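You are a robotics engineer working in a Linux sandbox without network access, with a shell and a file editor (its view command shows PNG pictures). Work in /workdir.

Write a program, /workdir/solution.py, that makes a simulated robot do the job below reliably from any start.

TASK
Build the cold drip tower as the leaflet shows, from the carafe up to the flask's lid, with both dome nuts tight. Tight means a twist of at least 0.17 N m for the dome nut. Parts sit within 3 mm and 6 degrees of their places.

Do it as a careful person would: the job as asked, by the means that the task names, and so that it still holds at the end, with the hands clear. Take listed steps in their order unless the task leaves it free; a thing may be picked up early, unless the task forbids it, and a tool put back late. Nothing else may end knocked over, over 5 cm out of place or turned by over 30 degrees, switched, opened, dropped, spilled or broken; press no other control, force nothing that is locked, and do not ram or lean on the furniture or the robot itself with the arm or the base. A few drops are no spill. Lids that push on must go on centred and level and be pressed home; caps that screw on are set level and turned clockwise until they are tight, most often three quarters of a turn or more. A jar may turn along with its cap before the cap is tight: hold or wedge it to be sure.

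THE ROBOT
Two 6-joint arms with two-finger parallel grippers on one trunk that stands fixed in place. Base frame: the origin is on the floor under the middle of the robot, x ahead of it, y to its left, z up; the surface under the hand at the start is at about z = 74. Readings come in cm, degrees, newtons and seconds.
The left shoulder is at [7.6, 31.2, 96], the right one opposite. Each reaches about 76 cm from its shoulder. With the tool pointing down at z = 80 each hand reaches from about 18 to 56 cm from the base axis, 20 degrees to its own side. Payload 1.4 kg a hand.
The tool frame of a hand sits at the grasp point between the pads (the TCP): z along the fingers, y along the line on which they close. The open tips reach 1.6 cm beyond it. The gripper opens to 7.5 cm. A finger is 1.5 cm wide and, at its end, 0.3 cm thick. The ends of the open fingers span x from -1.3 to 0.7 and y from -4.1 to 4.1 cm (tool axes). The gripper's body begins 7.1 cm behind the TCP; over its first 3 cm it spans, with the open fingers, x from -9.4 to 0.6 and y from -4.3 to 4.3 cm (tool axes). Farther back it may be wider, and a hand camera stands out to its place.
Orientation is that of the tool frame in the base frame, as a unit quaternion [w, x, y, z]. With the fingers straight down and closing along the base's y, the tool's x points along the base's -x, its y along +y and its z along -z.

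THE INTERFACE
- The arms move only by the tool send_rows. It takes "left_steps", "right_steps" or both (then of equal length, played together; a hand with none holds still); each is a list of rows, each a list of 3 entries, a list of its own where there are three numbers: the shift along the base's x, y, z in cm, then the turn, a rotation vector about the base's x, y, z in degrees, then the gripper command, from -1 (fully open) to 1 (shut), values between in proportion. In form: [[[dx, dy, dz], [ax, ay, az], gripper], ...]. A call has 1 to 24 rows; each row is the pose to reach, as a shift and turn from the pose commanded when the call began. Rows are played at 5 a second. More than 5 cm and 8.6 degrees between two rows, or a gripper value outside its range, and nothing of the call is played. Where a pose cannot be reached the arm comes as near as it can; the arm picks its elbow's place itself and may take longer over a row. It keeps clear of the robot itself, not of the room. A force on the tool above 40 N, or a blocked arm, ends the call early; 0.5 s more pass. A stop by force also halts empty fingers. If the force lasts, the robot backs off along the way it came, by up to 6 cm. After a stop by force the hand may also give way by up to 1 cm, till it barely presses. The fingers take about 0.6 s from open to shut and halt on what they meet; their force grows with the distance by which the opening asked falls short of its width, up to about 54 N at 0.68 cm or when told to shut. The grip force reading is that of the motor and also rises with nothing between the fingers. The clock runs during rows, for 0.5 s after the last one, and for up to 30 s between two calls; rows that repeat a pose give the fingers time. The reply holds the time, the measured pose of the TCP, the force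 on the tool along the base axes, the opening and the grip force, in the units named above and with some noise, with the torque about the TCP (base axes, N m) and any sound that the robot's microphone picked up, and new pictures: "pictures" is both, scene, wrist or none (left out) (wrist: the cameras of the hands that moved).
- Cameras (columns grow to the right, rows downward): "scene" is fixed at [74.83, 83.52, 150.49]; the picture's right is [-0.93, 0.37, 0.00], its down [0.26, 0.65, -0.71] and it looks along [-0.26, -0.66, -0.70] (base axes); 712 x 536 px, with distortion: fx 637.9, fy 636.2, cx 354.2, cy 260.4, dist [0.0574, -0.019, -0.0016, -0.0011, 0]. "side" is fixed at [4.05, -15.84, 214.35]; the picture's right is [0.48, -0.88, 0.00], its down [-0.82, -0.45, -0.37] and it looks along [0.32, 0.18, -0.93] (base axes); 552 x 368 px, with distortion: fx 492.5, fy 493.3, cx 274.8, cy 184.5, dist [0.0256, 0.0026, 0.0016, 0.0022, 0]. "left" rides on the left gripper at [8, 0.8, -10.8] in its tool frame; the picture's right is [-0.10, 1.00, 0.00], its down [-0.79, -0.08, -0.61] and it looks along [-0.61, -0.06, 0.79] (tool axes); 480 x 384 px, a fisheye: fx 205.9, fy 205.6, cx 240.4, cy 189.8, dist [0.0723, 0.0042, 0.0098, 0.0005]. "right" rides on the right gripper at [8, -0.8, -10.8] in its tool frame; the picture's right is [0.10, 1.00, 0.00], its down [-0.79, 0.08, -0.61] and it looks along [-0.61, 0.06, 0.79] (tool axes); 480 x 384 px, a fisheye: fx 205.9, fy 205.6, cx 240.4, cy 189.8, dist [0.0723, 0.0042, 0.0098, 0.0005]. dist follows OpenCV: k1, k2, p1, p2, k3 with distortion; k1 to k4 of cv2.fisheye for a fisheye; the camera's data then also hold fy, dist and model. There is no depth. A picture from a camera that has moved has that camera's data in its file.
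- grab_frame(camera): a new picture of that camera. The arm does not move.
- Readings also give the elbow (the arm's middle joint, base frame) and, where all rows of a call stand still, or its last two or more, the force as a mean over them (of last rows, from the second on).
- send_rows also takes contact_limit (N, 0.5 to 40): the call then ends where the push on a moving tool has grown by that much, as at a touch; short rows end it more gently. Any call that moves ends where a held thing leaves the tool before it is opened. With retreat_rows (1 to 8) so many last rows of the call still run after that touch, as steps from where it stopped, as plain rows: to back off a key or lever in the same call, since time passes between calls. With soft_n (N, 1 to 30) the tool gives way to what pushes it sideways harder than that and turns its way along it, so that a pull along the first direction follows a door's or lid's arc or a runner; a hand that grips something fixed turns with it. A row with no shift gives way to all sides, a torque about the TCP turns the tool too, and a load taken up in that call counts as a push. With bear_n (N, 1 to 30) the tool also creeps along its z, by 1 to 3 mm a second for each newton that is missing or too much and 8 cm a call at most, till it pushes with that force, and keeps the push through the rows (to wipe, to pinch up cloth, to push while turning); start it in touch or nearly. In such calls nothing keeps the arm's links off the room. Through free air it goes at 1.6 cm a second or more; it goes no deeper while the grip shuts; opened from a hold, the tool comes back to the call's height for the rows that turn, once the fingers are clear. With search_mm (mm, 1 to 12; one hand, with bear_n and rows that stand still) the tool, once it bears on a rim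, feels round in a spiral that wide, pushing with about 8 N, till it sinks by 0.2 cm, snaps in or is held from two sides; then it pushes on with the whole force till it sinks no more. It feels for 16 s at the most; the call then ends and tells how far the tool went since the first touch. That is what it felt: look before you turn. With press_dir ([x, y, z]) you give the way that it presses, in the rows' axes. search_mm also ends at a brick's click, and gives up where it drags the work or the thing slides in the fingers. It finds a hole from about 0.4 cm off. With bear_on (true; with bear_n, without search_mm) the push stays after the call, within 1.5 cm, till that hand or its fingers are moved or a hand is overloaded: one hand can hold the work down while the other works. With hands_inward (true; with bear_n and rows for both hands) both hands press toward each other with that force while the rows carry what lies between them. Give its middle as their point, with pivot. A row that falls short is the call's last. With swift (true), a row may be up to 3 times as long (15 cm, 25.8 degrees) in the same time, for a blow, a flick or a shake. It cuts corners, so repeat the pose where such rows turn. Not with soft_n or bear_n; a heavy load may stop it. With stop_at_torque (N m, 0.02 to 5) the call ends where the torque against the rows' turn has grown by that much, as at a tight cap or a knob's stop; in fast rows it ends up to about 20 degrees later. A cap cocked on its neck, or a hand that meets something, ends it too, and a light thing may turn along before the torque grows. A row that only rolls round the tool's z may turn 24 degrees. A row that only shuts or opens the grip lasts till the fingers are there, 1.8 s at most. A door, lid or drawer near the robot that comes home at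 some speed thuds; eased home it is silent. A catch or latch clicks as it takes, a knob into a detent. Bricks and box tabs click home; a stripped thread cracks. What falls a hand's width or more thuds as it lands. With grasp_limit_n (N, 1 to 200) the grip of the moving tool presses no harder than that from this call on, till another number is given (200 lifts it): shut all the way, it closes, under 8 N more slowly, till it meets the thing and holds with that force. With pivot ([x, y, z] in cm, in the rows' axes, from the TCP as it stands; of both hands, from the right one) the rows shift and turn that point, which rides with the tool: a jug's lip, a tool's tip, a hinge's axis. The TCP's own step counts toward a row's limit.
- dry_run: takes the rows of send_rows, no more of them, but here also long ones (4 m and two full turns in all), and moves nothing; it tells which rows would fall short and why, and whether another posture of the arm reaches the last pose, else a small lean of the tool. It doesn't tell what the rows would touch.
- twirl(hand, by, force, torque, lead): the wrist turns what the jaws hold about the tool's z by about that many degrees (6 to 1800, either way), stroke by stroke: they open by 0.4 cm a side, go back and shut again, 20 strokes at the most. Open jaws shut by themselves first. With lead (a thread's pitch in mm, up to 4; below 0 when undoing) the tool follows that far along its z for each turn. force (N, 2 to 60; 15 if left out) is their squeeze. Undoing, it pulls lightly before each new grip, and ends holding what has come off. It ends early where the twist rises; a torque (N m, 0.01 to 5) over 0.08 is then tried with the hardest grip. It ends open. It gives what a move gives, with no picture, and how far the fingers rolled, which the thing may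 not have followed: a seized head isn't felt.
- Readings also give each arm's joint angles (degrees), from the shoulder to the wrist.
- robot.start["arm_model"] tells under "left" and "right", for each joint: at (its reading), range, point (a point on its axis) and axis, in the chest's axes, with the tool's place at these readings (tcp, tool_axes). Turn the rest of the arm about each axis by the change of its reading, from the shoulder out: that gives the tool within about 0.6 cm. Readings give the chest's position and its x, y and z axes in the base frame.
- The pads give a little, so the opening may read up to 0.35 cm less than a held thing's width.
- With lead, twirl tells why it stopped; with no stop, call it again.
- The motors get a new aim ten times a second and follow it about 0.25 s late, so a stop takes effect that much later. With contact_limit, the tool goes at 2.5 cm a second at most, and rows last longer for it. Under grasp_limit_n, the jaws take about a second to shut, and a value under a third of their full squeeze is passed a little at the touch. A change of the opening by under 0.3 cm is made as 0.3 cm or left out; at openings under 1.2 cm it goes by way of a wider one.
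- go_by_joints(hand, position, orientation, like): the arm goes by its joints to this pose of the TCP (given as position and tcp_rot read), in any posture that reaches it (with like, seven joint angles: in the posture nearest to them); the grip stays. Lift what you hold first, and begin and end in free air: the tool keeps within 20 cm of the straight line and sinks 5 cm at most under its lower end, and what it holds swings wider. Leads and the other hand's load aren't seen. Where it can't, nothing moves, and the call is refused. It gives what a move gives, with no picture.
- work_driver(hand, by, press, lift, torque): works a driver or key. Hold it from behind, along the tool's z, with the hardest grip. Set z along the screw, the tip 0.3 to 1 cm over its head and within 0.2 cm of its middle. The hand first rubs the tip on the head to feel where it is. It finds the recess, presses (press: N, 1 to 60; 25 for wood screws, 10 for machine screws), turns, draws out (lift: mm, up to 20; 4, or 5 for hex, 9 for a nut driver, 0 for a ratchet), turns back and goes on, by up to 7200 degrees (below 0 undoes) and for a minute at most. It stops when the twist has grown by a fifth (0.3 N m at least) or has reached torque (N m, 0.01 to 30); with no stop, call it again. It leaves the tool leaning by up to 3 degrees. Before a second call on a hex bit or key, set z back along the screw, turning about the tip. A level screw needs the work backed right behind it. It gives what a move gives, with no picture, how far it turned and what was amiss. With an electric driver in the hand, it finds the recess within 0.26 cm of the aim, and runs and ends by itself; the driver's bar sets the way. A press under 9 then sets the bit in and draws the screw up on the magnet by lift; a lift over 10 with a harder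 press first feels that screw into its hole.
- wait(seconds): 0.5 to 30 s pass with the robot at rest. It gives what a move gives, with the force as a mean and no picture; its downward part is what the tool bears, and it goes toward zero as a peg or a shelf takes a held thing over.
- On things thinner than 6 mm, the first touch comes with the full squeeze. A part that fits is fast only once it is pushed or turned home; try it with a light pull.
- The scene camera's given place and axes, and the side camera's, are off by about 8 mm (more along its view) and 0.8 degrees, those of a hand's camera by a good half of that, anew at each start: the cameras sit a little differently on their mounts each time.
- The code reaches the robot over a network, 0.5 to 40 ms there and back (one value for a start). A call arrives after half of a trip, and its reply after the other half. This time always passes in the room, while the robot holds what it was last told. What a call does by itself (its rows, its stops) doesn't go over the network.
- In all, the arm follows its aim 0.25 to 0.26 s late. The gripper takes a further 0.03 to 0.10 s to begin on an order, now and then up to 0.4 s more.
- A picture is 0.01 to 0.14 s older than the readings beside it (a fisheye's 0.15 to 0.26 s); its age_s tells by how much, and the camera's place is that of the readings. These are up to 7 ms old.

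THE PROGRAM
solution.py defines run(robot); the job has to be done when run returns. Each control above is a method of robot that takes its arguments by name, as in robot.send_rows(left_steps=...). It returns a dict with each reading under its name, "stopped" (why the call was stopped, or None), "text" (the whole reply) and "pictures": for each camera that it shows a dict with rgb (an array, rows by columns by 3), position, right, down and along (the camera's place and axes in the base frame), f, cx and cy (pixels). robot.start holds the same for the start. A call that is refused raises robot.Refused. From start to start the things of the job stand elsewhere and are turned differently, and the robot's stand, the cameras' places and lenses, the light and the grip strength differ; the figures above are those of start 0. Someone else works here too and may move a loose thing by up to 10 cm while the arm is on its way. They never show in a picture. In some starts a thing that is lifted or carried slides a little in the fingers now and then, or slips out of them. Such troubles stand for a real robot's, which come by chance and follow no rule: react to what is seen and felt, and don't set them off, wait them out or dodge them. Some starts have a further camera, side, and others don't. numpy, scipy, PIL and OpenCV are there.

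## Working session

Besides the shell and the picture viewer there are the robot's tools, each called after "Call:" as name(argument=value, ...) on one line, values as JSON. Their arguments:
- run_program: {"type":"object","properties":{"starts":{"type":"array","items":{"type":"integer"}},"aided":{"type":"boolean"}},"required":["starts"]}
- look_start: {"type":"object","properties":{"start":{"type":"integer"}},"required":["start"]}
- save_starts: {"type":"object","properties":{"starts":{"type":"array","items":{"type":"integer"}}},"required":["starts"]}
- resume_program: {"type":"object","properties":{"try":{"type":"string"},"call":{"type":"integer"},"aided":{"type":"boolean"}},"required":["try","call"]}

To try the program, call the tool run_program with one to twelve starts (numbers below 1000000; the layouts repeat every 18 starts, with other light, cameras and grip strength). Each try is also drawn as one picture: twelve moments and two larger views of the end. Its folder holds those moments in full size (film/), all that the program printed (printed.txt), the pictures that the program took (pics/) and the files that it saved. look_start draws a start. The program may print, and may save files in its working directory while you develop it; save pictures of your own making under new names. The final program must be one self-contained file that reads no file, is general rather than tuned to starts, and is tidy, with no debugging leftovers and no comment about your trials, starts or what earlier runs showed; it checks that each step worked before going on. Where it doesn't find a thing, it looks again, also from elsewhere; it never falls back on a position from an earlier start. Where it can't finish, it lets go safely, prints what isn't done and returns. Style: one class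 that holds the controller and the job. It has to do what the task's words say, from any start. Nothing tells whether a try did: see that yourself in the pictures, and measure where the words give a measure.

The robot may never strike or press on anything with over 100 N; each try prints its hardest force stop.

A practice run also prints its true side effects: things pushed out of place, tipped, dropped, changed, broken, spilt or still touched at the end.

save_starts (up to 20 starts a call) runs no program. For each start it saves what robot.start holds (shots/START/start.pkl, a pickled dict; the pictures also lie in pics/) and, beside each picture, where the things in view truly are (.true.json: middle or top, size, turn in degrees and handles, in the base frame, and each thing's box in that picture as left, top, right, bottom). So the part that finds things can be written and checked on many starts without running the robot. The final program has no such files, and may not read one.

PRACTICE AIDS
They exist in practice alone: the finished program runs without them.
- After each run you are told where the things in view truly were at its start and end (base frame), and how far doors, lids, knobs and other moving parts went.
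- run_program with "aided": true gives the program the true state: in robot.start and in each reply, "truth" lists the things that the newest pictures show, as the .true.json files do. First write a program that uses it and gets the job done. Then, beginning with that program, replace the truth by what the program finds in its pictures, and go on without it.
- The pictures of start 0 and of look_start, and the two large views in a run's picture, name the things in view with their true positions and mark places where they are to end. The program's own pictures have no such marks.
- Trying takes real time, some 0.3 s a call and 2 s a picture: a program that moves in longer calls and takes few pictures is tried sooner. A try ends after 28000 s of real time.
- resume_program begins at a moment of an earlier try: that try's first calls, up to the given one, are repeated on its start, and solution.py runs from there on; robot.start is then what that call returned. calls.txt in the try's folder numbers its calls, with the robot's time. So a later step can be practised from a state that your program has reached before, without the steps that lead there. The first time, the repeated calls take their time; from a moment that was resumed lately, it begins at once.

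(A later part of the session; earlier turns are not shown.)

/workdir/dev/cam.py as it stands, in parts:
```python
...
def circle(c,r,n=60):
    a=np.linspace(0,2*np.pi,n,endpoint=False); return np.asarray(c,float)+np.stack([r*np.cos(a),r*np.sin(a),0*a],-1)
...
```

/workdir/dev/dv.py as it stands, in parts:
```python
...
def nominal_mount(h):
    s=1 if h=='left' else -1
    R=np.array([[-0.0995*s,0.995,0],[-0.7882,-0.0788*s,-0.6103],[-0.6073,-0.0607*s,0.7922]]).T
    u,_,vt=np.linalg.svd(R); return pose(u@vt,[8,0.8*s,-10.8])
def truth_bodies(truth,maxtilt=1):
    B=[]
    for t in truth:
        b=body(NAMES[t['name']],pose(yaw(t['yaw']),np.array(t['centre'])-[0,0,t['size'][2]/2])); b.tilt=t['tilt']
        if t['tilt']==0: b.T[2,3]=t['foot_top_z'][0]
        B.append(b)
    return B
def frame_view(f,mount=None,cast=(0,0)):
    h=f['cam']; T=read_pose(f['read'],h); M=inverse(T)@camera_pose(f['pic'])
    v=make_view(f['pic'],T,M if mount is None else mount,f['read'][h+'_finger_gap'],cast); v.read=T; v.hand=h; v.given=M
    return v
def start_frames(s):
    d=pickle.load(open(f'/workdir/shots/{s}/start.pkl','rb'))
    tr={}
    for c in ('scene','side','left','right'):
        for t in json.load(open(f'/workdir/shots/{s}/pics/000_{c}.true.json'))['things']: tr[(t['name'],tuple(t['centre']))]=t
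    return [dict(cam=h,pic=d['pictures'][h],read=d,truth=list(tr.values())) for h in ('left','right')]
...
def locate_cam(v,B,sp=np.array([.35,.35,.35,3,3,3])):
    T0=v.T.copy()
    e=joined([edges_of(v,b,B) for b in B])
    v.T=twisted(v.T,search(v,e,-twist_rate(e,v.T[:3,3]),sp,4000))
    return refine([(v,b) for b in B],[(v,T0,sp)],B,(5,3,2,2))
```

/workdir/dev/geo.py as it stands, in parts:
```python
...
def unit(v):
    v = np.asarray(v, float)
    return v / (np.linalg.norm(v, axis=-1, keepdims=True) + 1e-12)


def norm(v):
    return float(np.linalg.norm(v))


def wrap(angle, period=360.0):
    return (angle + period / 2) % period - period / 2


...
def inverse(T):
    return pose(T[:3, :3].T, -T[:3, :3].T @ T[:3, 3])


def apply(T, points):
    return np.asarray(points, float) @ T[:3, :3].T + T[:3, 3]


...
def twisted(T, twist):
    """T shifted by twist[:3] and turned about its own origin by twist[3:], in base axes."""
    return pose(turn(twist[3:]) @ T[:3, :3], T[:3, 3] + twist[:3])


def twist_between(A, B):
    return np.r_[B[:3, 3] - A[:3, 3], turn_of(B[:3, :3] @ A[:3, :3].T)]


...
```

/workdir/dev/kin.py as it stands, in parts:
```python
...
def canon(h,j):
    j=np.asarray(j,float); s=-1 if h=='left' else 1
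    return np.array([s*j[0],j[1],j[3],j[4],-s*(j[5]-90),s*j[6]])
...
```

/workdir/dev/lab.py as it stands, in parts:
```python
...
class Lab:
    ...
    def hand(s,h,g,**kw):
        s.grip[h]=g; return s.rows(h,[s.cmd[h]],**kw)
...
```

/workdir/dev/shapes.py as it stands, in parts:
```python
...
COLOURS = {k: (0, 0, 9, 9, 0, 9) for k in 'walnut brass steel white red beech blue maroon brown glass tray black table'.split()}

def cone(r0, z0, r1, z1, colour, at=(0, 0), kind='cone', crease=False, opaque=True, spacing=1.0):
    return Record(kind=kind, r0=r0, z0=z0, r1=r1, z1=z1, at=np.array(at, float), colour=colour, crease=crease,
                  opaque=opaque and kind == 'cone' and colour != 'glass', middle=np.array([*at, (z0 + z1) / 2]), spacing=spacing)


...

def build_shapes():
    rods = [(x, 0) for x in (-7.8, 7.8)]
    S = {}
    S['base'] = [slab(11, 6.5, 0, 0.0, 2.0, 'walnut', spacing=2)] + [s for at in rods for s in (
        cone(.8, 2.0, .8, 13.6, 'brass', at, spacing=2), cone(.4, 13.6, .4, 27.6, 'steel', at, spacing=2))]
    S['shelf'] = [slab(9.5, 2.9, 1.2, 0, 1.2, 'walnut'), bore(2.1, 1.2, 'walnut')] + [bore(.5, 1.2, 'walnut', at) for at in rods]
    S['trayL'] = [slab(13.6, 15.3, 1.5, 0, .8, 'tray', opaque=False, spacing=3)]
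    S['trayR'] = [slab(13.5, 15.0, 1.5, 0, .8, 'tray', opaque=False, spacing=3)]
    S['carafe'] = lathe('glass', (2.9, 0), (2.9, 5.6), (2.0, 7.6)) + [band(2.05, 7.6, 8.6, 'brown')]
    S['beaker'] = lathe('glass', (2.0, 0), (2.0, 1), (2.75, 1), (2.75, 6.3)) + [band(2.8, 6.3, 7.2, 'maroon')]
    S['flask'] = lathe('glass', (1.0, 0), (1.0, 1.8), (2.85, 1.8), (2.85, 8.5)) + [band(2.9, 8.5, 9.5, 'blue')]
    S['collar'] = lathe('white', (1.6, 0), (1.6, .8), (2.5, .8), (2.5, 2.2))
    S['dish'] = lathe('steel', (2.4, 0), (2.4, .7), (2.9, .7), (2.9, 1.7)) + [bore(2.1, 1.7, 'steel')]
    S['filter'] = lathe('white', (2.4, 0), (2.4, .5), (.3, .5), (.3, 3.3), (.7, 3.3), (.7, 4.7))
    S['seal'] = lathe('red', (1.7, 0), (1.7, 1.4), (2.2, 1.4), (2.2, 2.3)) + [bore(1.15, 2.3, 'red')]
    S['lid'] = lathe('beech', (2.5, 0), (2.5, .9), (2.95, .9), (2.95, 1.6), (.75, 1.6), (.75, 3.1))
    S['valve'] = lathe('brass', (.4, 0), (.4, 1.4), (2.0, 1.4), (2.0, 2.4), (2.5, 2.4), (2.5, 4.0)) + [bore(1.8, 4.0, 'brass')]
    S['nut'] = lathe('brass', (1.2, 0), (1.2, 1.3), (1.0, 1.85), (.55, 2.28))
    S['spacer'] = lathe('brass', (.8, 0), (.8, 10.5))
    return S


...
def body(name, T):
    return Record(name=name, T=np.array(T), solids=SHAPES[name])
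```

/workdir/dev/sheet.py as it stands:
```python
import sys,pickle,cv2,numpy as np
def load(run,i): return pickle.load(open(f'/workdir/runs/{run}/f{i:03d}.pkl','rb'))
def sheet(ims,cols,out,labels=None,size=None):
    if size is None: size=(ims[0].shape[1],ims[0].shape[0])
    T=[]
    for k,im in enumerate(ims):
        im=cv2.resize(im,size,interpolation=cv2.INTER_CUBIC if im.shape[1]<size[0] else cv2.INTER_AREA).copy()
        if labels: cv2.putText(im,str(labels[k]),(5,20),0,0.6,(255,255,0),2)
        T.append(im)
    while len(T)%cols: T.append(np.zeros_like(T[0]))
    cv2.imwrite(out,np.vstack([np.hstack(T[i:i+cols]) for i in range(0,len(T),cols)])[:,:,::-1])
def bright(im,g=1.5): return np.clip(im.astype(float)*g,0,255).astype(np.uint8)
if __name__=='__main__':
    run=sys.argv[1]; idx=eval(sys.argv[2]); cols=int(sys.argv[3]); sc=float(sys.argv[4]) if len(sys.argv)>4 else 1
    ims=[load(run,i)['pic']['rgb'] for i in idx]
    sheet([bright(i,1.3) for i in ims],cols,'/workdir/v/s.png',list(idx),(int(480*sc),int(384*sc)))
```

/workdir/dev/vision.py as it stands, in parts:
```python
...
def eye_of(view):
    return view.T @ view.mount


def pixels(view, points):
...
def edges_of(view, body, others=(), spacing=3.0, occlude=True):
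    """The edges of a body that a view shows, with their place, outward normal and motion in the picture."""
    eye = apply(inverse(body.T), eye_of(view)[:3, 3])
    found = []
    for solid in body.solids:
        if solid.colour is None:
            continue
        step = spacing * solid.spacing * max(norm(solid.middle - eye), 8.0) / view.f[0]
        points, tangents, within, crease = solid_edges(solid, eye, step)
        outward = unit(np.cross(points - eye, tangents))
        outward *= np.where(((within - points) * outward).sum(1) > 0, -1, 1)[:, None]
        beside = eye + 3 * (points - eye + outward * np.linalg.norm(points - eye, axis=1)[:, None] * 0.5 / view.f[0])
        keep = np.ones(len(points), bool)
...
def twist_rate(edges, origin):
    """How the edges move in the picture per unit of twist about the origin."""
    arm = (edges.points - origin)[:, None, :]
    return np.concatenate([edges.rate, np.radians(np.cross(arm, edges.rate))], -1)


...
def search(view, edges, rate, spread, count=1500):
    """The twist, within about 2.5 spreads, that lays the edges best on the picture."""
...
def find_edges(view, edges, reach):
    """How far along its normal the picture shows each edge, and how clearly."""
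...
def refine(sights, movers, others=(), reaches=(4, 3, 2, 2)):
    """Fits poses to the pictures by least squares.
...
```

View /workdir/v/s.png

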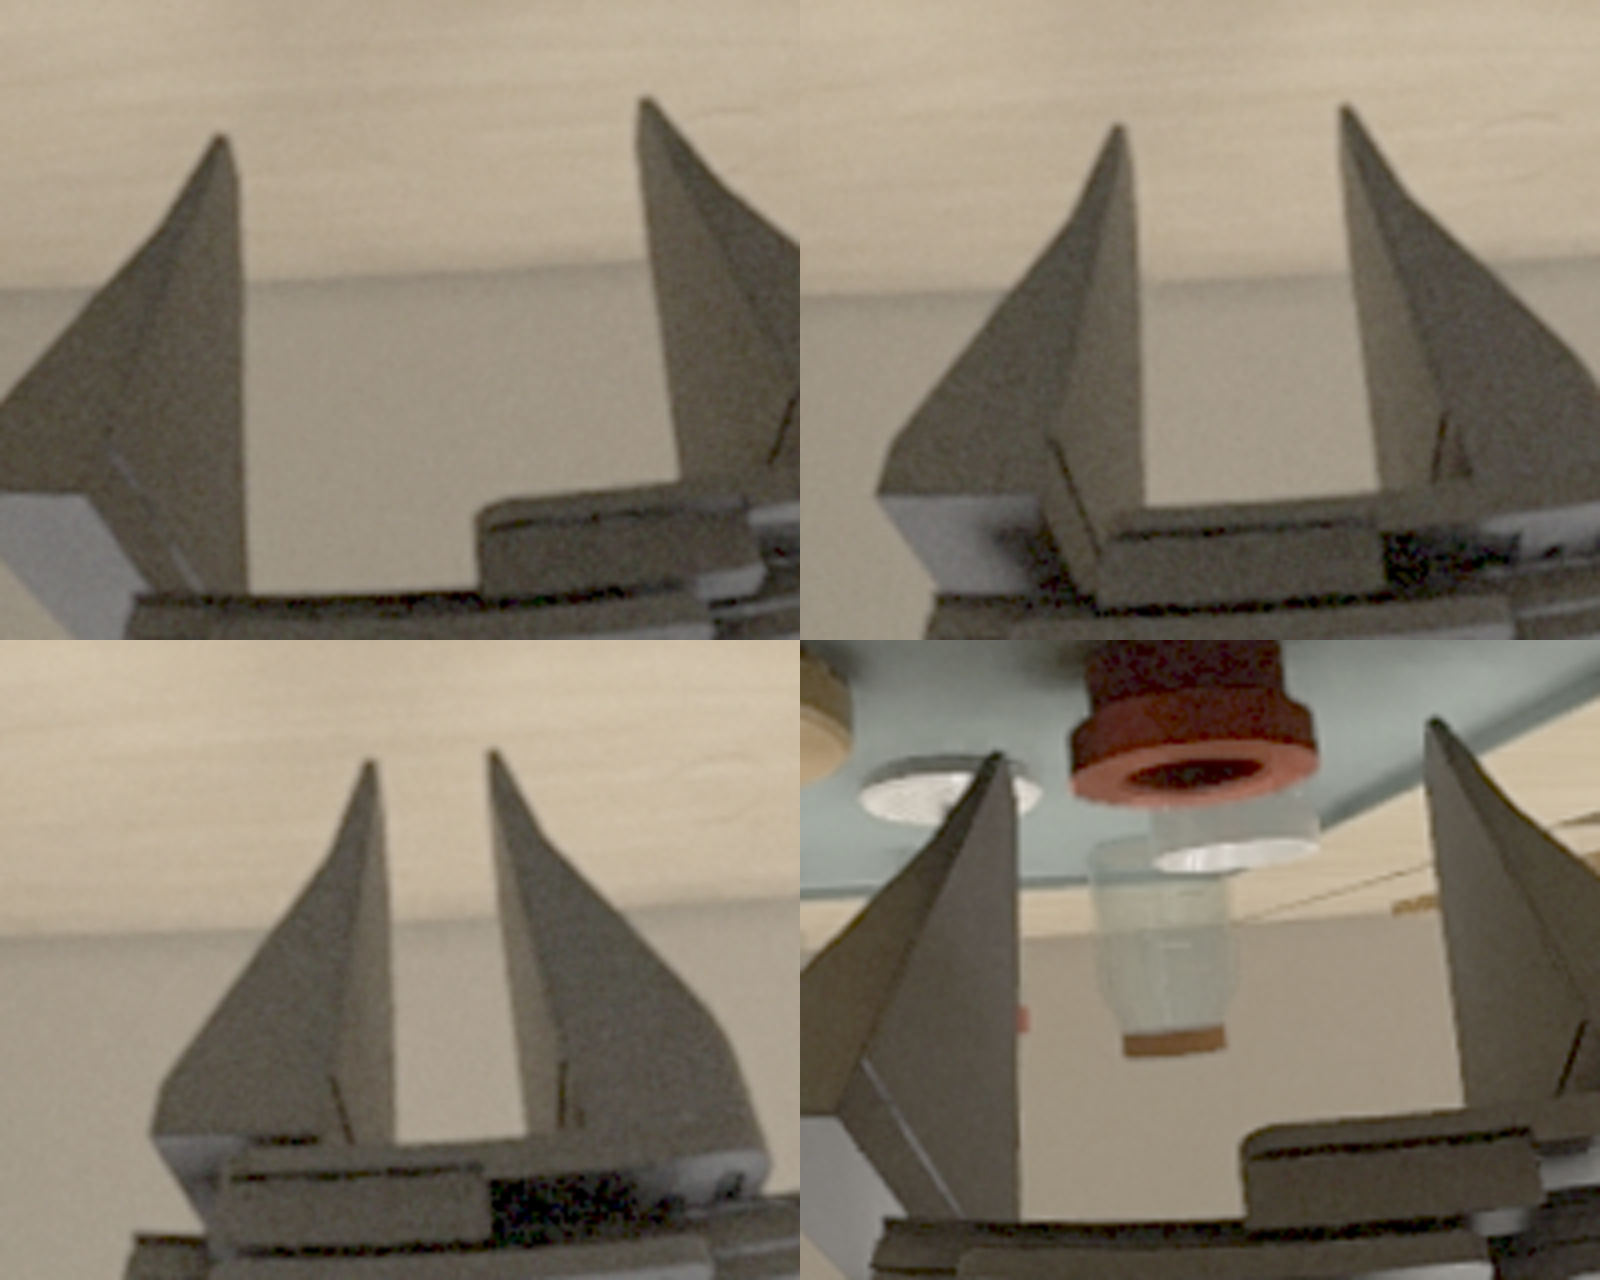

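```bash
cd /workdir/dev; cat > /tmp/z.py <<'E'
import sys; sys.path.insert(0,'/workdir/dev')
from dv import *
from scipy.optimize import least_squares
f=load('007_start12',6); v=frame_view(f,nominal_mount('left')); v.T=np.eye(4)
D={'tip':[(7.49,-1,220,135),(7.49,1,645,97),(3.8,-1,319,125),(3.8,1,545,104),(1.9,-1,369,120),(1.9,1,492,110)],
'ik':[(7.49,-1,239,185),(7.49,1,637,145),(3.8,-1,333,175),(3.8,1,543,152)],
'ok':[(7.49,-1,160,228),(7.49,1,728,192),(3.8,-1,270,220),(3.8,1,614,198),(1.9,-1,326,218),(1.9,1,548,200)],
'ok2':[(3.8,-1,92,440),(3.8,1,775,360),(1.9,-1,162,445),(1.9,1,720,385)],
'root':[(3.8,-1,77,495),(1.9,-1,151,497),(1.9,1,771,530)]}
def res(z):
    v.mount=twisted(nominal_mount('left'),z[:6]); r=list(z[:6]/.3)
    for k,(n,L) in enumerate(D.items()):
        x,y,zz=z[6+3*k:9+3*k]
        for g,s,a,b in L: r+=list(pixels(v,np.array([x,s*(g/2+y),zz]))-(140+(np.array([a,b])+.5)/4-.5))
    return np.array(r)
r=least_squares(res,np.r_[np.zeros(6),np.tile([0,.3,0],5)]); print(r.x[:6]); print(r.x[6:].reshape(-1,3)); print(r.fun)
E
python3 /tmp/z.py
```

```text
[-0.   -0.31  0.    0.89 -0.    0.21]
[[ 0.26  0.14  1.76]
 [-1.    0.11  2.  ]
 [-0.03  0.85 -0.63]
 [ 0.34  2.32 -4.93]
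 [-1.37  3.16 -5.25]]
[ -0.    -1.04   0.     2.96  -0.     0.69   0.2   -0.66   0.48   0.55  -0.06  -0.33   0.13   0.51   0.44  -0.16   0.13  -0.04   0.09  -1.45   0.3    1.11  -0.22  -0.77  -0.1
   1.05  -0.68   0.38  -1.75  -0.73  -1.36   0.51  -1.41  -0.15  -0.9   -0.01   0.18   0.44   1.19  -3.81   4.38   6.22   1.38  -5.17  -0.9    2.03   0.81   5.66  -2.01   5.62
  -2.18 -10.51]
```

```bash
cd /workdir/dev; cat > fitfingers.py <<'E'
from dv import *
from scipy.optimize import least_squares
from scipy.sparse import lil_matrix
groups=[]
for s in range(18):
    for f in start_frames(s): groups.append([f])
groups.append([load('007_start12',i) for i in (6,7,8,9)])
groups.append([load('005_start6',i) for i in range(24)])
groups.append([load('005_start6',i) for i in range(24,33)])
V=[[frame_view(f,nominal_mount(f['cam'])) for f in g] for g in groups]
# vertices: outer tip, outer kink, outer far, inner tip, inner kink, inner far, end
p0=np.array([[.3,.3,1.6],[0,.85,-.6],[.1,2.2,-3.6],[.0,0,1.6],[-1.1,0,1.6],[-5.5,0,-2.5],[.35,.14,1.65]]).ravel()
def model(p,gap):
    P=[];Tn=[];O=[]; q=p.reshape(-1,3)
    for s in(-1,1):
        w=q*[1,s,1]+[0,s*gap/2,0]
        for a,b,n,o in((w[0],w[1],10,s),(w[1],w[2],12,s),(w[3],w[4],4,-s),(w[4],w[5],18,-s)):
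            for t in (np.arange(n)+.8)/(n+.6): P.append(a+t*(b-a)); Tn.append(b-a); O.append([0,o,0])
        for k in range(3): P.append(w[6]); Tn.append([0,1,0]); O.append([0,0,1])
    return np.array(P),unit(np.array(Tn)),np.array(O,float)
def E(v,p,x):
    v.T=np.eye(4); v.mount=twisted(nominal_mount(v.hand),x)
    P,Tn,O=model(p,v.gap); uv=pixels(v,P); n=unit((pixels(v,P+.01*Tn)-uv)[:,::-1]*[1,-1]); n*=np.sign((n*(pixels(v,P+.01*O)-uv)).sum(1))[:,None]
    rate=np.stack([(pixels(v,P+.01*a)-uv)*100 for a in np.eye(3)],-1)
    return Record(points=P,uv=uv,normal=n,rate=rate,colours=np.tile([0,0,9,9,0,3.9],(len(P),1)))
X=np.zeros((len(V),6)); p=p0.copy(); sg=np.array([.3,.3,.3,.3,.3,.3])
for it,reach in enumerate((5,4,3,3,2,2)):
    M=[]
    for k,g in enumerate(V):
        if it<3:
            e=E(g[0],p,0*X[k]); X[k]=search(g[0],e,-twist_rate(e,g[0].mount[:3,3]),sg*1.2,3000)
        for v in g:
            e=E(v,p,X[k]); o,c=find_edges(v,e,reach); M.append((k,v,e.uv+o[:,None]*e.normal,e.normal,c))
    def res(z):
        q=z[:len(p)]; Y=z[len(p):].reshape(-1,6); r=[]
        for k,v,t,n,c in M:
            v.mount=twisted(nominal_mount(v.hand),Y[k]); x=((pixels(v,model(q,v.gap)[0])-t)*n).sum(1)
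            r.append(np.sign(x)*np.sqrt(np.log1p((x/.7)**2))*1.4*np.sqrt(c)/(1 if len(V[k])<5 else 1.5))
        return np.r_[np.concatenate(r),(Y/sg).ravel(),(q-p0)/.7]
    N=len(M[0][2]); S=lil_matrix((N*len(M)+X.size+len(p),len(p)+X.size))
    for i,m in enumerate(M): S[i*N:(i+1)*N,:len(p)]=1; S[i*N:(i+1)*N,len(p)+6*m[0]:len(p)+6*m[0]+6]=1
    for j in range(X.size): S[N*len(M)+j,len(p)+j]=1
    for j in range(len(p)): S[N*len(M)+X.size+j,j]=1
    r=least_squares(res,np.r_[p,X.ravel()],jac_sparsity=S,max_nfev=25,tr_options=dict(atol=1e-9,btol=1e-9))
    p=r.x[:len(p)]; X=r.x[len(p):].reshape(-1,6); print(p,np.median(np.abs(r.fun[:N*len(M)]))*.5,X.mean(0))
print(X[0:36:2].mean(0),X[1:36:2].mean(0),X.std(0)); print(X[[0,1,24,36,12,37,13,38]])
ims=[]
for k,j in((0,0),(5,0),(36,2),(37,2)):
    v=V[k][j]; e=E(v,p,X[k]); im=cv2.resize((255*(v.rgb/255)**.6).astype(np.uint8),None,fx=3,fy=3,interpolation=cv2.INTER_CUBIC)
    for u in e.uv: cv2.circle(im,tuple(int(a) for a in np.round(((u+.5)*3-.5)*16)),16,(0,255,0),-1,cv2.LINE_AA,4)
    ims.append(im[450:900,330:1200])
sheet(ims,2,'/workdir/v/s.png')
pickle.dump((p,X),open('/workdir/dev/fingers.pkl','wb'))
E
time python3 fitfingers.py
```

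```text
[ 0.75  0.06  2.37  0.63  0.78 -1.22  0.65  2.23 -4.7   0.45  0.08  1.93 -0.86 -0.01  1.34 -4.62  0.19 -3.1   0.34  0.04  1.95] 0.0998806062727669 [-0.02 -0.01  0.01 -0.13 -0.    0.  ]
[ 0.64  0.14  2.25  0.65  0.76 -1.17  0.66  2.38 -5.1   0.04  0.06  1.79 -0.79 -0.02  1.28 -4.66  0.19 -3.09  0.09  0.86  2.45] 0.09859434435413633 [-0.01  0.01  0.01 -0.14 -0.    0.  ]
[ 0.64  0.16  2.15  0.63  0.76 -1.11  0.69  2.76 -6.07  0.09  0.08  2.   -0.85 -0.02  1.2  -4.77  0.2  -3.21 -0.08 -0.49  2.36] 0.1007774802967457 [-0.01  0.01  0.01 -0.13  0.    0.01]
[ 0.65  0.39  0.85  0.62  0.77 -1.16  0.79  0.95 -1.8  -0.07  0.05  1.75 -0.87 -0.02  1.21 -4.73  0.19 -3.22 -0.37  0.38  2.76] 0.1052459342977358 [-0.01  0.01 -0.   -0.1  -0.   -0.  ]
[ 0.64  0.28  1.51  0.64  0.76 -1.15  1.08  1.43 -3.32 -0.15  0.06  1.9  -0.94 -0.01  1.12 -4.71  0.19 -3.21 -0.58  0.47  3.04] 0.07764605194116067 [-0.01  0.01 -0.   -0.11 -0.    0.  ]
[ 0.63  0.29  1.52  0.64  0.75 -1.13  0.65  1.51 -2.96 -0.25  0.05  1.81 -1.01 -0.01  1.03 -4.75  0.2  -3.24 -0.11  0.38  2.26] 0.08420097695528066 [-0.01  0.02  0.   -0.1  -0.    0.01]
[ 0.04  0.02 -0.02 -0.09  0.03 -0.01] [-0.07  0.06  0.05 -0.13 -0.06  0.04] [0.34 0.29 0.47 0.19 0.19 0.16]
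[[-0.02 -0.11  0.6  -0.26  0.05  0.17]
 [-0.29  0.54 -0.16 -0.33 -0.02 -0.01]
 [ 0.32 -0.51 -0.23 -0.04  0.37  0.18]
 [ 0.31 -0.53 -0.28 -0.12  0.48  0.13]
 [-0.14 -0.2  -0.15  0.32 -0.06 -0.23]
 [-0.14 -0.22 -0.15  0.28 -0.05 -0.34]
 [ 0.1   0.02 -0.08 -0.17 -0.14  0.19]
 [ 0.08  0.05 -0.08 -0.1  -0.05  0.28]]
real	2m0.193s
user	2m3.991s
sys	0m1.489s
```

View /workdir/v/s.png

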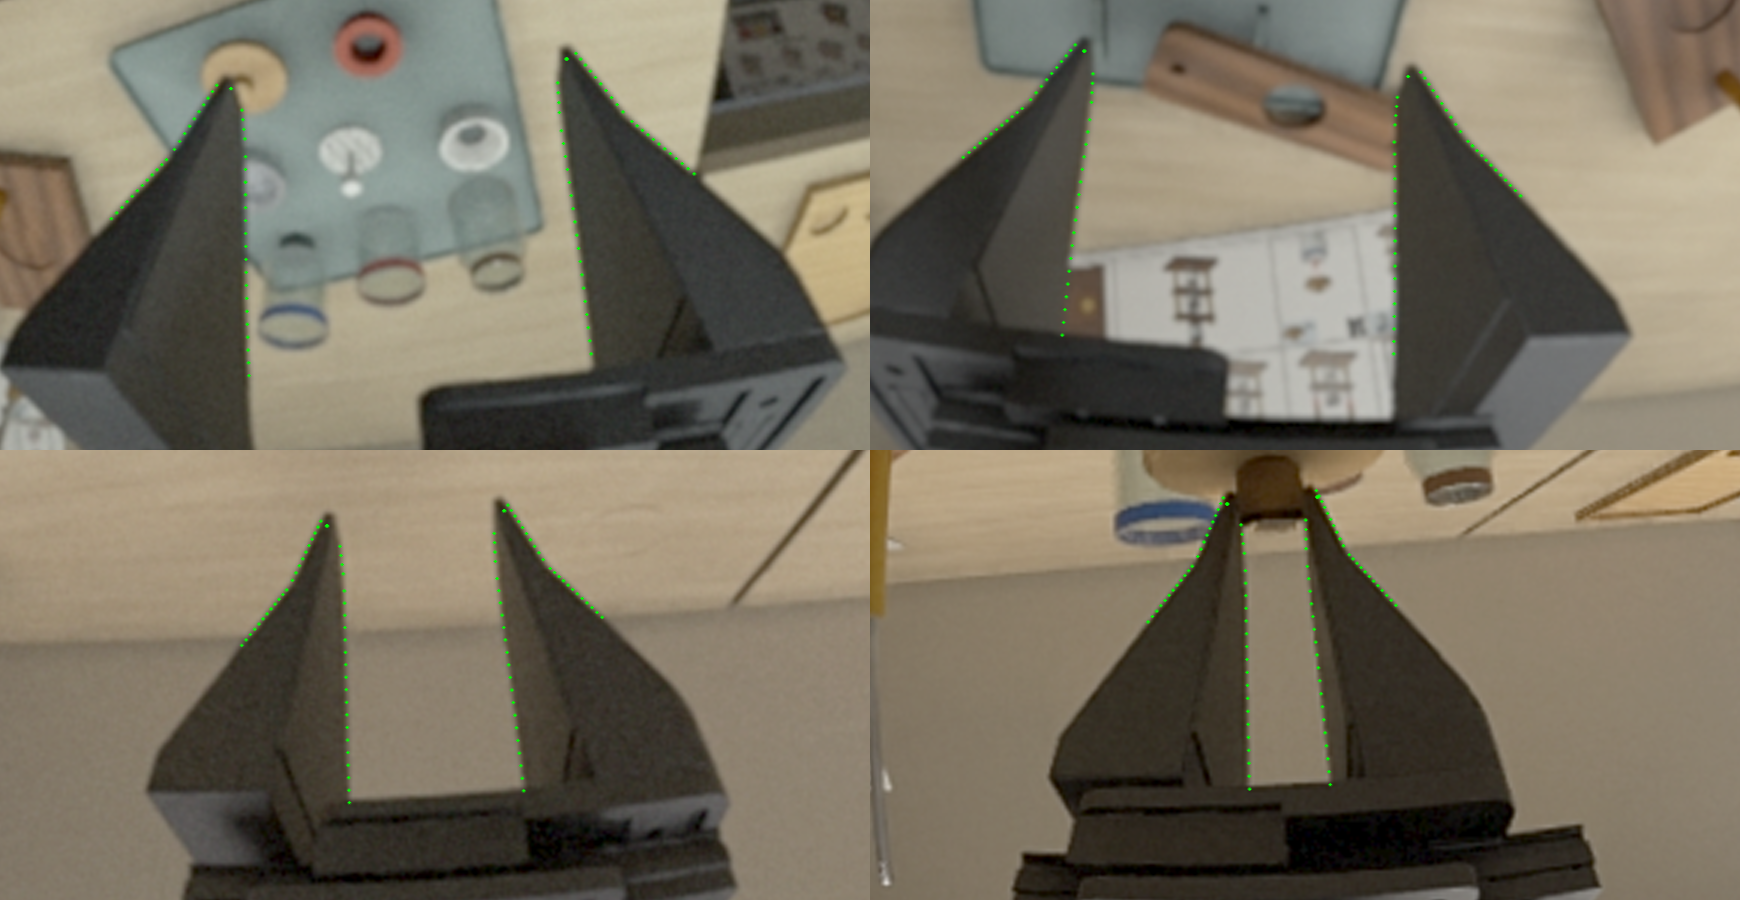

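```bash
cd /workdir/dev
cat > /tmp/z.py <<'E'
import sys; sys.path.insert(0,'/workdir/dev')
from dv import *
for s in range(18):
    tr=start_frames(s)[0]['truth']
    g=lambda n:[t for t in tr if t['name']==n]
    b=g('drip tower base')[0]
    print(s,'base',b['centre'][:2],wrap(b['yaw'],180),'| shelves',[(t['centre'][:2],wrap(t['yaw']-90,180),t['tilt']) for t in g('tower shelf')],'| nuts',[t['centre'][:2] for t in g('dome nut')],'| lid',[t['centre'][:2] for t in g('flask lid')],'flask',[t['centre'][:2] for t in g('water flask')])
E
python3 /tmp/z.py; cat ../runs/006_start0/calls.txt | head -20; ls ../runs/006_start0 ../runs/006_start0/film
```

```text
0 base [52.6, 10.1] -18.0 | shelves [([60.3, -12.4], -21.0, 4), ([49.7, -18.9], 1.0, 0)] | nuts [[36.6, -11.7], [37.0, -26.7]] | lid [[39.3, 36.8]] flask [[58.6, 35.1]]
1 base [44.9, 5.9] -33.0 | shelves [([57.0, -20.7], 10.0, 5), ([46.1, -24.1], -1.0, 0)] | nuts [[33.3, -16.4], [33.2, -31.4]] | lid [[32.9, 34.1]] flask [[51.6, 29.0]]
2 base [38.2, 8.0] 40.0 | shelves [([48.9, -17.4], -21.0, 9), ([35.4, -20.7], -8.0, 0)] | nuts [[23.8, -16.0], [22.8, -31.0]] | lid [[23.6, 33.6]] flask [[42.2, 28.0]]
3 base [62.8, 3.7] 0.0 | shelves [([67.8, -36.5], 3.0, 9), ([55.2, -29.1], 0.0, 0)] | nuts [[42.3, -21.6], [42.3, -36.6]] | lid [[44.0, 26.6]] flask [[63.1, 23.1]]
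4 base [43.0, 4.6] 84.0 | shelves [([54.3, -20.3], 10.0, 9), ([41.3, -23.1], 1.0, 0)] | nuts [[28.2, -15.9], [28.6, -30.9]] | lid [[27.7, 32.3]] flask [[46.8, 28.6]]
5 base [38.7, 12.9] 32.0 | shelves [([48.0, -14.7], 17.0, 6), ([36.8, -18.6], 3.0, 0)] | nuts [[23.5, -11.7], [24.3, -26.7]] | lid [[23.1, 39.0]] flask [[41.6, 33.2]]
6 base [50.1, 11.4] 38.0 | shelves [([64.1, -21.1], -8.0, 9), ([52.2, -18.9], -8.0, 0)] | nuts [[40.4, -9.7], [38.3, -24.5]] | lid [[39.1, 35.9]] flask [[58.3, 32.7]]
7 base [62.3, 8.3] -33.0 | shelves [([69.4, -19.0], -2.0, 9), ([56.1, -23.0], -2.0, 0)] | nuts [[43.5, -15.0], [42.9, -30.0]] | lid [[44.8, 31.7]] flask [[63.8, 27.7]]
8 base [46.7, 6.1] 71.0 | shelves [([54.0, -27.9], -16.0, 16), ([40.7, -23.4], -6.0, 0)] | nuts [[28.7, -14.5], [27.0, -29.4]] | lid [[27.6, 33.9]] flask [[46.2, 28.5]]
9 base [38.5, 12.9] 67.0 | shelves [([52.3, -17.4], 12.0, 5), ([40.6, -19.8], -6.0, 0)] | nuts [[28.6, -11.0], [27.0, -25.9]] | lid [[28.5, 39.0]] flask [[47.5, 35.1]]
10 base [46.7, 10.6] -5.0 | shelves [([65.3, -28.5], -25.0, 11), ([51.5, -23.8], 0.0, 0)] | nuts [[38.6, -16.3], [38.6, -31.3]] | lid [[39.3, 30.6]] flask [[58.4, 27.0]]
11 base [49.3, 2.0] 13.0 | shelves [([50.5, -14.0], 86.0, 14), ([51.7, -29.9], -6.0, 0)] | nuts [[39.6, -21.2], [38.1, -36.1]] | lid [[39.8, 28.5]] flask [[58.9, 24.9]]
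12 base [39.5, 4.7] 56.0 | shelves [([52.9, -29.0], 13.0, 4), ([41.5, -23.8], 0.0, 0)] | nuts [[28.6, -16.3], [28.6, -31.3]] | lid [[29.8, 31.7]] flask [[48.8, 27.7]]
13 base [50.9, 12.1] -88.0 | shelves [([70.3, -3.1], -26.0, 6), ([56.2, -22.4], -19.0, 3)] | nuts [[43.3, -9.6], [42.6, -24.5]] | lid [[42.5, 37.1]] flask [[61.4, 32.7]]
14 base [35.1, 12.2] -29.0 | shelves [([37.5, -3.6], -90.0, 16), ([36.5, -18.8], 0.0, 0)] | nuts [[23.6, -11.3], [23.6, -26.3]] | lid [[24.6, 38.2]] flask [[43.7, 35.1]]
15 base [36.7, 11.9] -3.0 | shelves [([47.3, -22.7], -26.0, 5), ([36.3, -19.0], -1.0, 0)] | nuts [[23.6, -11.2], [23.3, -26.2]] | lid [[23.6, 38.0]] flask [[42.4, 33.0]]
16 base [39.9, 7.9] -47.0 | shelves [([47.1, -17.1], -5.0, 2), ([38.1, -26.5], -3.0, 19)] | nuts [[22.4, -16.4], [22.0, -31.4]] | lid [[24.6, 33.2]] flask [[43.7, 30.1]]
17 base [58.4, -4.0] 32.0 | shelves [([65.7, -32.2], -21.0, 0), ([55.0, -33.2], -3.0, 0)] | nuts [[42.5, -25.2], [41.8, -40.2]] | lid [[43.1, 21.4]] flask [[62.2, 17.7]]
1 3.2 s send_rows
2 3.2 s grab_frame
3 4.7 s send_rows
4 5.6 s send_rows
5 5.6 s grab_frame
6 11.2 s send_rows
7 11.2 s grab_frame
8 12.9 s send_rows
9 12.9 s grab_frame
10 16.1 s send_rows
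11 16.1 s grab_frame
12 17.6 s send_rows
13 18.5 s send_rows
14 20.2 s send_rows
15 24.6 s send_rows
16 26.3 s send_rows
17 27.0 s send_rows
18 27.0 s grab_frame
19 30.9 s send_rows
20 30.9 s grab_frame
../runs/006_start0:
calls.txt
f000.pkl
f001.pkl
f002.pkl
f003.pkl
f004.pkl
f005.pkl
f006.pkl
f007.pkl
f008.pkl
f009.pkl
f010.pkl
f011.pkl
f012.pkl
f013.pkl
f014.pkl
f015.pkl
f016.pkl
f017.pkl
f018.pkl
f019.pkl
film
film.png
pics
printed.txt
solution.py

../runs/006_start0/film:
00_0s.png
01_11s.png
02_25s.png
03_31s.png
04_34s.png
05_38s.png
06_44s.png
07_50s.png
08_53s.png
09_57s.png
10_61s.png
11_66s.png
```

```bash
cd /workdir/dev; python3 - <<'E'
import re
s=open('vision.py').read()
s=s.replace('''    eye = apply(inverse(body.T), eye_of(view)[:3, 3])
    found = []
    for solid in body.solids:''','''    eye = apply(inverse(body.T), eye_of(view)[:3, 3])
    found = [finger_outline(view.gap)] if body.name == 'fingers' else []
    for solid in body.solids:''')
s+='''


def find_mount(view):
    """Where the camera truly sits on the hand, from the outline of the fingers."""
    probe = Record(**{**vars(view), 'T': view.mount, 'mount': np.eye(4)})
    fingers, spread = Record(name='fingers', T=np.eye(4), solids=[]), np.array([0.4, 0.4, 0.45, 0.3, 0.3, 0.3])
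    edges = edges_of(probe, fingers, occlude=False)
    probe.T = twisted(probe.T, search(probe, edges, -twist_rate(edges, probe.T[:3, 3]), spread, 4000))
    shares, _ = refine([(probe, fingers)], [(probe, view.mount, spread)])
    return probe.T, shares[0]
'''
open('vision.py','w').write(s)
s=open('shapes.py').read()
s=s.replace('''def build_shapes():''','''def finger_outline(gap):
    """Points on the fingers' outline as their own camera sees it, with tangents, outward directions and colours."""
    lines = (((0.63, 0.29, 1.52), (0.64, 0.75, -1.13), 12, 1), ((0.64, 0.75, -1.13), (0.65, 1.62, -3.2), 14, 1),
             ((-1.01, -0.01, 1.03), (-4.75, 0.2, -3.24), 20, -1))
    rows = []
    for side, (a, b, count, outward) in itertools.product((-1, 1), lines):
        a, b = ((np.array(p) + [0, gap / 2, 0]) * [1, side, 1] for p in (a, b))
        rows += [(a + (k + 0.5) / count * (b - a), unit(b - a), [0, side * outward, 0], COLOURS['black']) for k in range(count)]
    return [np.array(column, float) for column in zip(*rows)]


def build_shapes():''')
s=s.replace("\n\n\ndef cone(","\nCOLOURS['black'] = (0, 0, 9, 9, 0, 3.9)\n\n\ndef cone(",1)
open('shapes.py','w').write(s)
E
cat > errmodel.py <<'E'
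from dv import *
import kin,glob,os
out={}
for run in ('003_start0','005_start6','006_start0'):
    n=len(glob.glob(f'/workdir/runs/{run}/f*.pkl')); s=int(run.split('start')[1])
    M={f['cam']:find_mount(frame_view(f,nominal_mount(f['cam'])))[0] for f in start_frames(s)}
    for i in range(n):
        f=load(run,i)
        if f['cam'] not in M or not f['truth']: continue
        v=frame_view(f,M[f['cam']]); B=[b for b in truth_bodies(f['truth']) if b.tilt==0]
        if len(B)<2: continue
        sh,sd=locate_cam(v,B)
        q=kin.canon(v.hand,f['read'][v.hand+'_joint angles'])
        e=twist_between(v.read,v.T)
        print(run,i,v.hand[0],'q',q.round(0),'e',e,'sd',sd[0].max().round(2),'share',np.round(np.mean(sh),2),f['tag'])
        out.setdefault((s,v.hand),[]).append((q,v.read,e,sd[0],np.mean(sh)))
pickle.dump(out,open('err.pkl','wb'))
E
time python3 errmodel.py
```

```text
003_start0 0 l q [24. 32. 77. 71.  0. -0.] e [-0.3   0.43  0.3   2.23 -2.42 -4.31] sd 0.2 share 0.46 
003_start0 1 l q [18. 40. 73. 67.  0.  0.] e [-0.16  0.34  0.25  2.06 -2.97 -4.13] sd 0.16 share 0.39 
003_start0 2 l q [ 22.  30. 104.  46.   0.  -0.] e [-0.05  0.3   0.31  1.71 -2.01 -4.48] sd 0.2 share 0.29 
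003_start0 3 l q [17. 26. 95. 39. -0.  0.] e [-0.31  0.28  0.65  3.16 -2.52 -3.59] sd 0.13 share 0.39 
003_start0 4 l q [ 16.  22. 102.  22.  -0.   0.] e [-0.5   0.2   0.9   4.   -2.62 -2.62] sd 0.16 share 0.36 
003_start0 5 l q [ 12.  17. 108.  10.  -0.   0.] e [-0.44  0.19  1.18  4.15 -2.37 -2.37] sd 0.18 share 0.27 
003_start0 7 l q [ 12.   2. 125. -17.   0.   0.] e [ 0.04  0.25  0.71  2.71 -1.36  2.37] sd 2.66 share 0.06 
003_start0 9 l q [ 1.  6. 88. 57.  3. 54.] e [-0.06  0.25  0.49  1.74 -2.93 -3.38] sd 0.22 share 0.6 
003_start0 10 l q [ 14.   6.  87.  57.  -3. -54.] e [-0.38  0.21  0.76  3.63 -1.97 -3.33] sd 0.26 share 0.43 
003_start0 11 l q [ -5.   1.  90.  62. -14.  25.] e [ 0.08 -0.03  0.85  2.36 -4.47 -3.07] sd 0.16 share 0.57 
003_start0 12 l q [-14.   3. 116.  32. -11.  20.] e [ 0.12 -0.14  0.92  1.57 -4.74 -3.18] sd 0.14 share 0.51 
003_start0 13 l q [ -7.  -2. 118.  20. -24.  23.] e [-0.38  0.14  0.26  1.43 -6.07 -2.15] sd 0.11 share 0.4 
003_start0 14 l q [ 12. -14. 113.  62.  -0.   0.] e [-0.16  0.25  0.58  2.86 -3.32 -4.04] sd 0.16 share 0.67 
003_start0 15 r q [21. 18. 90. 72. -0.  0.] e [ 0.1   0.05  0.29 -2.41 -1.71  1.75] sd 0.1 share 0.89 
003_start0 16 r q [19. 28. 97. 55. -0. -0.] e [ 0.18  0.07  0.16 -2.55 -1.37  2.04] sd 0.09 share 0.82 
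003_start0 17 r q [15. 27. 84. 49. -0.  0.] e [-0.08  0.19  0.15 -2.72 -1.    1.05] sd 0.07 share 0.72 
003_start0 18 r q [14. 31. 95. 24. -0.  0.] e [-0.13  0.21  0.22 -2.67 -0.75  0.65] sd 0.08 share 0.36 
003_start0 19 r q [ 14.   4. 109.  41.  16. -30.] e [ 0.07 -0.07  0.09 -2.87 -1.    0.47] sd 0.13 share 0.54 
003_start0 20 r q [41.  4. 87. 44. -0.  0.] e [-0.19 -0.26 -0.04 -2.04 -2.06 -0.25] sd 0.12 share 0.5 
003_start0 21 r q [ 15. -18. 117.  47.  53. -50.] e [-0.03 -0.18 -0.44 -2.22 -1.62 -0.31] sd 0.12 share 0.51 
003_start0 22 r q [ 15. -18. 117.  47.  53. -50.] e [-0.07 -0.18 -0.44 -2.2  -1.62 -0.14] sd 0.13 share 0.5 
003_start0 24 r q [ 15. -18. 117.  47.  53. -50.] e [-0.03 -0.2  -0.38 -2.32 -1.5  -0.01] sd 0.13 share 0.52 
003_start0 26 l q [-43.  -2.  91.  55.  29. -34.] e [-0.4  -0.41  0.75  1.03 -2.9  -2.51] sd 0.22 share 0.44 
003_start0 27 r q [ 15. -18. 117.  47.  53. -50.] e [-0.08 -0.22 -0.42 -2.3  -1.56 -0.03] sd 0.12 share 0.52 
003_start0 28 l q [-43.  -2.  91.  55.  29. -34.] e [-0.41 -0.4   0.74  0.94 -2.84 -2.47] sd 0.22 share 0.44 
005_start6 0 l q [ 10.  10. 148. -18.  -0.   0.] e [-0.28  0.17  0.87  2.46 -2.52 -1.3 ] sd 0.07 share 0.4 flask lid pre
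005_start6 1 l q [ 10.  17. 150. -27.  -0.  -0.] e [-0.21  0.05  0.78  3.04 -2.81 -1.39] sd 0.07 share 0.36 flask lid open
005_start6 2 l q [ 10.  -7. 139.   9.   0.  -0.] e [-0.31  0.01  0.92  2.65 -2.07 -1.38] sd 0.11 share 0.43 flask lid held
005_start6 3 l q [ 25.  16. 144. -20.  -0.  -0.] e [-0.4   0.12  0.95  3.   -1.75 -1.22] sd 0.06 share 0.41 flask seal pre
005_start6 4 l q [ 24.  22. 145. -27.  -0.  -0.] e [-0.36  0.23  0.85  2.82 -1.53 -1.33] sd 0.07 share 0.39 flask seal open
005_start6 5 l q [ 24.  -1. 135.   6.   0.  -0.] e [-0.53  0.34  0.83  2.57 -1.73 -1.38] sd 0.14 share 0.4 flask seal held
005_start6 6 l q [  3.  27. 125. -10.   0.  -0.] e [-0.23  0.01  0.83  2.29 -3.1  -1.34] sd 0.07 share 0.36 spreader dish pre
005_start6 7 l q [  3.  32. 125. -15.  -0.   0.] e [-0.19 -0.08  0.82  2.44 -1.88 -1.54] sd 0.06 share 0.34 spreader dish open
005_start6 8 l q [  3.  15. 117.  12.   0.   0.] e [-0.39 -0.05  0.78  2.26 -2.95 -1.27] sd 0.13 share 0.33 spreader dish held
005_start6 9 l q [ 15.  22. 126.  -8.   0.  -0.] e [-0.3   0.05  0.88  2.72 -2.08 -1.37] sd 0.06 share 0.37 stem filter pre
005_start6 10 l q [ 15.  28. 127. -15.   0.  -0.] e [-0.25  0.04  0.96  2.1  -2.12 -1.58] sd 0.05 share 0.39 stem filter open
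005_start6 11 l q [ 15.  11. 118.  12.  -0.   0.] e [-0.37  0.08  0.86  2.53 -2.02 -1.43] sd 0.12 share 0.34 stem filter held
005_start6 12 l q [ 24.  32. 115.  -5.   0.   0.] e [-0.29  0.15  0.85  2.82 -1.7  -1.55] sd 0.06 share 0.32 drip collar pre
005_start6 13 l q [ 25.  36. 116. -11.   0.   0.] e [-0.21  0.07  0.75  2.32 -1.39 -1.56] sd 0.06 share 0.37 drip collar open
005_start6 14 l q [ 25.  21. 108.  13.  -0.  -0.] e [-0.38  0.18  0.95  2.76 -1.08 -1.63] sd 0.17 share 0.27 drip collar held
005_start6 15 l q [  3.  32. 100.   3.  -0.  -0.] e [-0.36 -0.02  0.96  2.31 -2.08 -1.42] sd 0.07 share 0.22 water flask pre
005_start6 16 l q [  3.  38. 103.  -6.   0.  -0.] e [-0.38 -0.05  0.95  2.34 -2.14 -1.26] sd 0.08 share 0.21 water flask open
005_start6 17 l q [ 3. 27. 92. 18.  0. -0.] e [-0.34  0.04  0.81  2.28 -2.17 -1.68] sd 0.08 share 0.2 water flask held
005_start6 18 l q [12. 36. 99.  0.  0. -0.] e [-0.37 -0.12  0.94  2.71 -1.87 -1.48] sd 0.1 share 0.26 grounds beaker pre
005_start6 19 l q [ 12.  42. 102.  -8.  -0.  -0.] e [-0.29 -0.2   0.97  2.88 -1.57 -1.2 ] sd 0.06 share 0.25 grounds beaker open
005_start6 20 l q [12. 30. 93. 14. -0. -0.] e [-0.29 -0.11  0.86  2.64 -1.51 -1.36] sd 0.14 share 0.17 grounds beaker held
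005_start6 21 l q [21. 38. 91.  6.  0. -0.] e [-0.24  0.08  0.83  2.47 -0.8  -1.74] sd 0.16 share 0.14 small carafe pre
005_start6 22 l q [21. 46. 95. -6.  0. -0.] e [-0.45 -0.12  0.88  2.63 -0.98 -0.98] sd 0.14 share 0.16 small carafe open
005_start6 23 l q [21. 35. 86. 16.  0. -0.] e [-0.26 -0.03  0.78  2.63 -1.14 -1.44] sd 0.21 share 0.12 small carafe held
005_start6 24 r q [ 31.  25. 122.   3.  -0.   0.] e [-0.09  0.26  0.37 -1.16 -2.58  3.34] sd 0.09 share 0.56 dome nut pre
005_start6 25 r q [ 31.  30. 124.  -4.   0.  -0.] e [-0.04  0.25  0.36 -1.26 -2.55  3.28] sd 0.08 share 0.53 dome nut open
005_start6 26 r q [ 30.  14. 115.  22.   0.  -0.] e [-0.15  0.24  0.37 -1.09 -2.6   3.37] sd 0.11 share 0.82 dome nut held
005_start6 27 r q [ 18.  18. 134. -12.  -0.   0.] e [-0.14  0.15  0.49 -2.04 -2.57  2.71] sd 0.06 share 0.86 drip valve pre
005_start6 28 r q [ 18.  25. 135. -20.   0.   0.] e [-0.16  0.17  0.5  -2.11 -2.51  2.77] sd 0.05 share 0.86 drip valve open
005_start6 29 r q [ 18.   6. 126.  10.  -0.   0.] e [-0.14  0.05  0.38 -1.89 -2.22  2.9 ] sd 0.07 share 0.81 drip valve held
005_start6 30 r q [ 28.  19. 117.  -0.  -0.   0.] e [-0.12  0.03  0.52 -1.98 -2.46  2.49] sd 0.09 share 0.66 spacer tube pre
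005_start6 31 r q [ 28.  25. 121. -10.   0.   0.] e [-0.09  0.11  0.51 -1.91 -2.65  2.58] sd 0.07 share 0.69 spacer tube open
005_start6 32 r q [ 29.  13. 108.  16.   0.   0.] e [-0.22  0.08  0.43 -1.73 -2.64  2.69] sd 0.08 share 0.62 spacer tube held
006_start0 0 r q [ 16.  29. 113.   3.  -6.   9.] e [-0.06  0.13  0.19 -2.52 -0.59  0.7 ] sd 0.06 share 0.3 
006_start0 1 r q [ 16.  36. 115.  -6.  -6.   9.] e [-0.05  0.1   0.24 -2.79 -0.44  0.27] sd 0.05 share 0.31 
006_start0 2 r q [ 16.  36. 115.  -6.  -6.   9.] e [-0.01  0.04  0.15 -2.88 -0.59  0.19] sd 0.04 share 0.28 
006_start0 3 r q [ 16.  31. 114.   1.  -6.   9.] e [-0.04 -0.    0.06 -2.51 -0.57  0.47] sd 0.07 share 0.3 
006_start0 4 r q [ 16.  30. 113.   2.  -6.   9.] e [-0.02 -0.06  0.1  -2.5  -0.51  0.36] sd 0.06 share 0.27 
006_start0 5 l q [-24.  29. 146. -61.   0.  -0.] e [-0.73 -0.23  0.94  1.34 -5.94 -1.  ] sd 0.1 share 0.35 
006_start0 11 r q [ 40.  59.  79. -24.  -0.   0.] e [-0.17 -0.02 -0.45 -1.55 -1.69 -1.17] sd 0.07 share 0.44 
real	0m33.636s
user	0m40.730s
sys	0m1.500s
```

```bash
cd /workdir/dev; cat >> dv.py <<'E'
def upright(v,T,half,zc,n=440,gamma=.7):
    """pinhole patch of a body, its axis upright; returns image and projector"""
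    c=apply(T,[0,0,zc]); eye=eye_of(v)[:3,3]; D=norm(c-eye); d=(c-eye)/D
    r=unit(np.cross(d,T[:3,2])); dn=np.cross(d,r); g=(np.arange(n)-(n-1)/2)*2*half/n
    uv=pixels(v,c+g[None,:,None]*r+g[:,None,None]*dn).astype(np.float32)
    im=cv2.remap(v.rgb,uv[...,0],uv[...,1],cv2.INTER_CUBIC); im=np.clip(im/np.percentile(im,99),0,1)**gamma*255
    def to(W):
        Q=np.asarray(W,float)-eye
        return np.stack([Q@r,Q@dn],-1)/(Q@d)[...,None]*D*n/(2*half)+(n-1)/2
    return im.astype(np.uint8),to
def patch(v,b,half,zc,n=440,others=(),dots=True):
    im,to=upright(v,b.T,half,zc,n)
    if dots:
        e=edges_of(v,b,others)
        if len(e.uv):
            o,c=find_edges(v,e,2)
            for p,oo,cc in zip(to(e.points),o,c): cv2.circle(im,tuple(int(a) for a in np.round(p*16)),22,(0,255,0) if abs(oo)<.6 and cc>.25 else (255,0,255),-1,cv2.LINE_AA,4)
    return im
def mounts(s): return {f['cam']:find_mount(frame_view(f,nominal_mount(f['cam'])))[0] for f in start_frames(s)}
E
cat > parts_view.py <<'E'
from dv import *
M=mounts(6); order=['lid','seal','dish','filter','collar','flask','beaker','carafe','nut','valve','spacer']
ims=[]
for name in sys.argv[1:]:
    k=order.index(name); H=max(s.z1 for s in SHAPES[name]); half=max(3.6,H*.62) if name!='nut' else 2
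    for j in (0,1,2):
        f=load('005_start6',3*k+j); v=frame_view(f,M[f['cam']]); B=truth_bodies(f['truth'])
        b=min([b for b in B if b.name==name],key=lambda b:norm(b.T[:3,3]-v.T[:3,3]))
        locate_cam(v,[x for x in B if x.tilt==0 or x is b])
        T0=b.T.copy(); sp=np.array([.2,.2,.2,3,3,0]) if j==2 else np.array([.1,.1,.1,.1,.1,0])
        e=edges_of(v,b); b.T=twisted(b.T,search(v,e,twist_rate(e,b.T[:3,3]),sp)); print(name,j,refine([(v,b)],[(b,T0,sp)])[0],twist_between(T0,b.T))
        ims.append(patch(v,b,half,H/2,520))
sheet(ims,3,'/workdir/v/s.png')
E
python3 parts_view.py lid seal dish
```

```text
lid 0 [np.float64(0.7916666666666666)] [ 0.03  0.01 -0.14 -0.   -0.   -0.  ]
lid 1 [np.float64(0.5727272727272728)] [ 0.03  0.   -0.16  0.    0.    0.  ]
lid 2 [np.float64(0.7019230769230769)] [ 0.13  0.01 -0.19  0.42  2.8   0.  ]
seal 0 [np.float64(0.7457627118644068)] [-0.    0.   -0.   -0.   -0.01  0.  ]
seal 1 [np.float64(0.8548387096774194)] [ 0.03  0.04 -0.02 -0.   -0.01  0.  ]
seal 2 [np.float64(0.5)] [ 0.11 -0.19  0.13 -4.17  4.68  0.02]
dish 0 [np.float64(0.7702702702702703)] [-0.04 -0.    0.01 -0.01 -0.03 -0.  ]
dish 1 [np.float64(0.7861635220125787)] [ 0.02  0.   -0.02  0.    0.01  0.  ]
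dish 2 [np.float64(0.7516339869281046)] [-0.03  0.01 -0.05  1.45  3.17  0.01]
```

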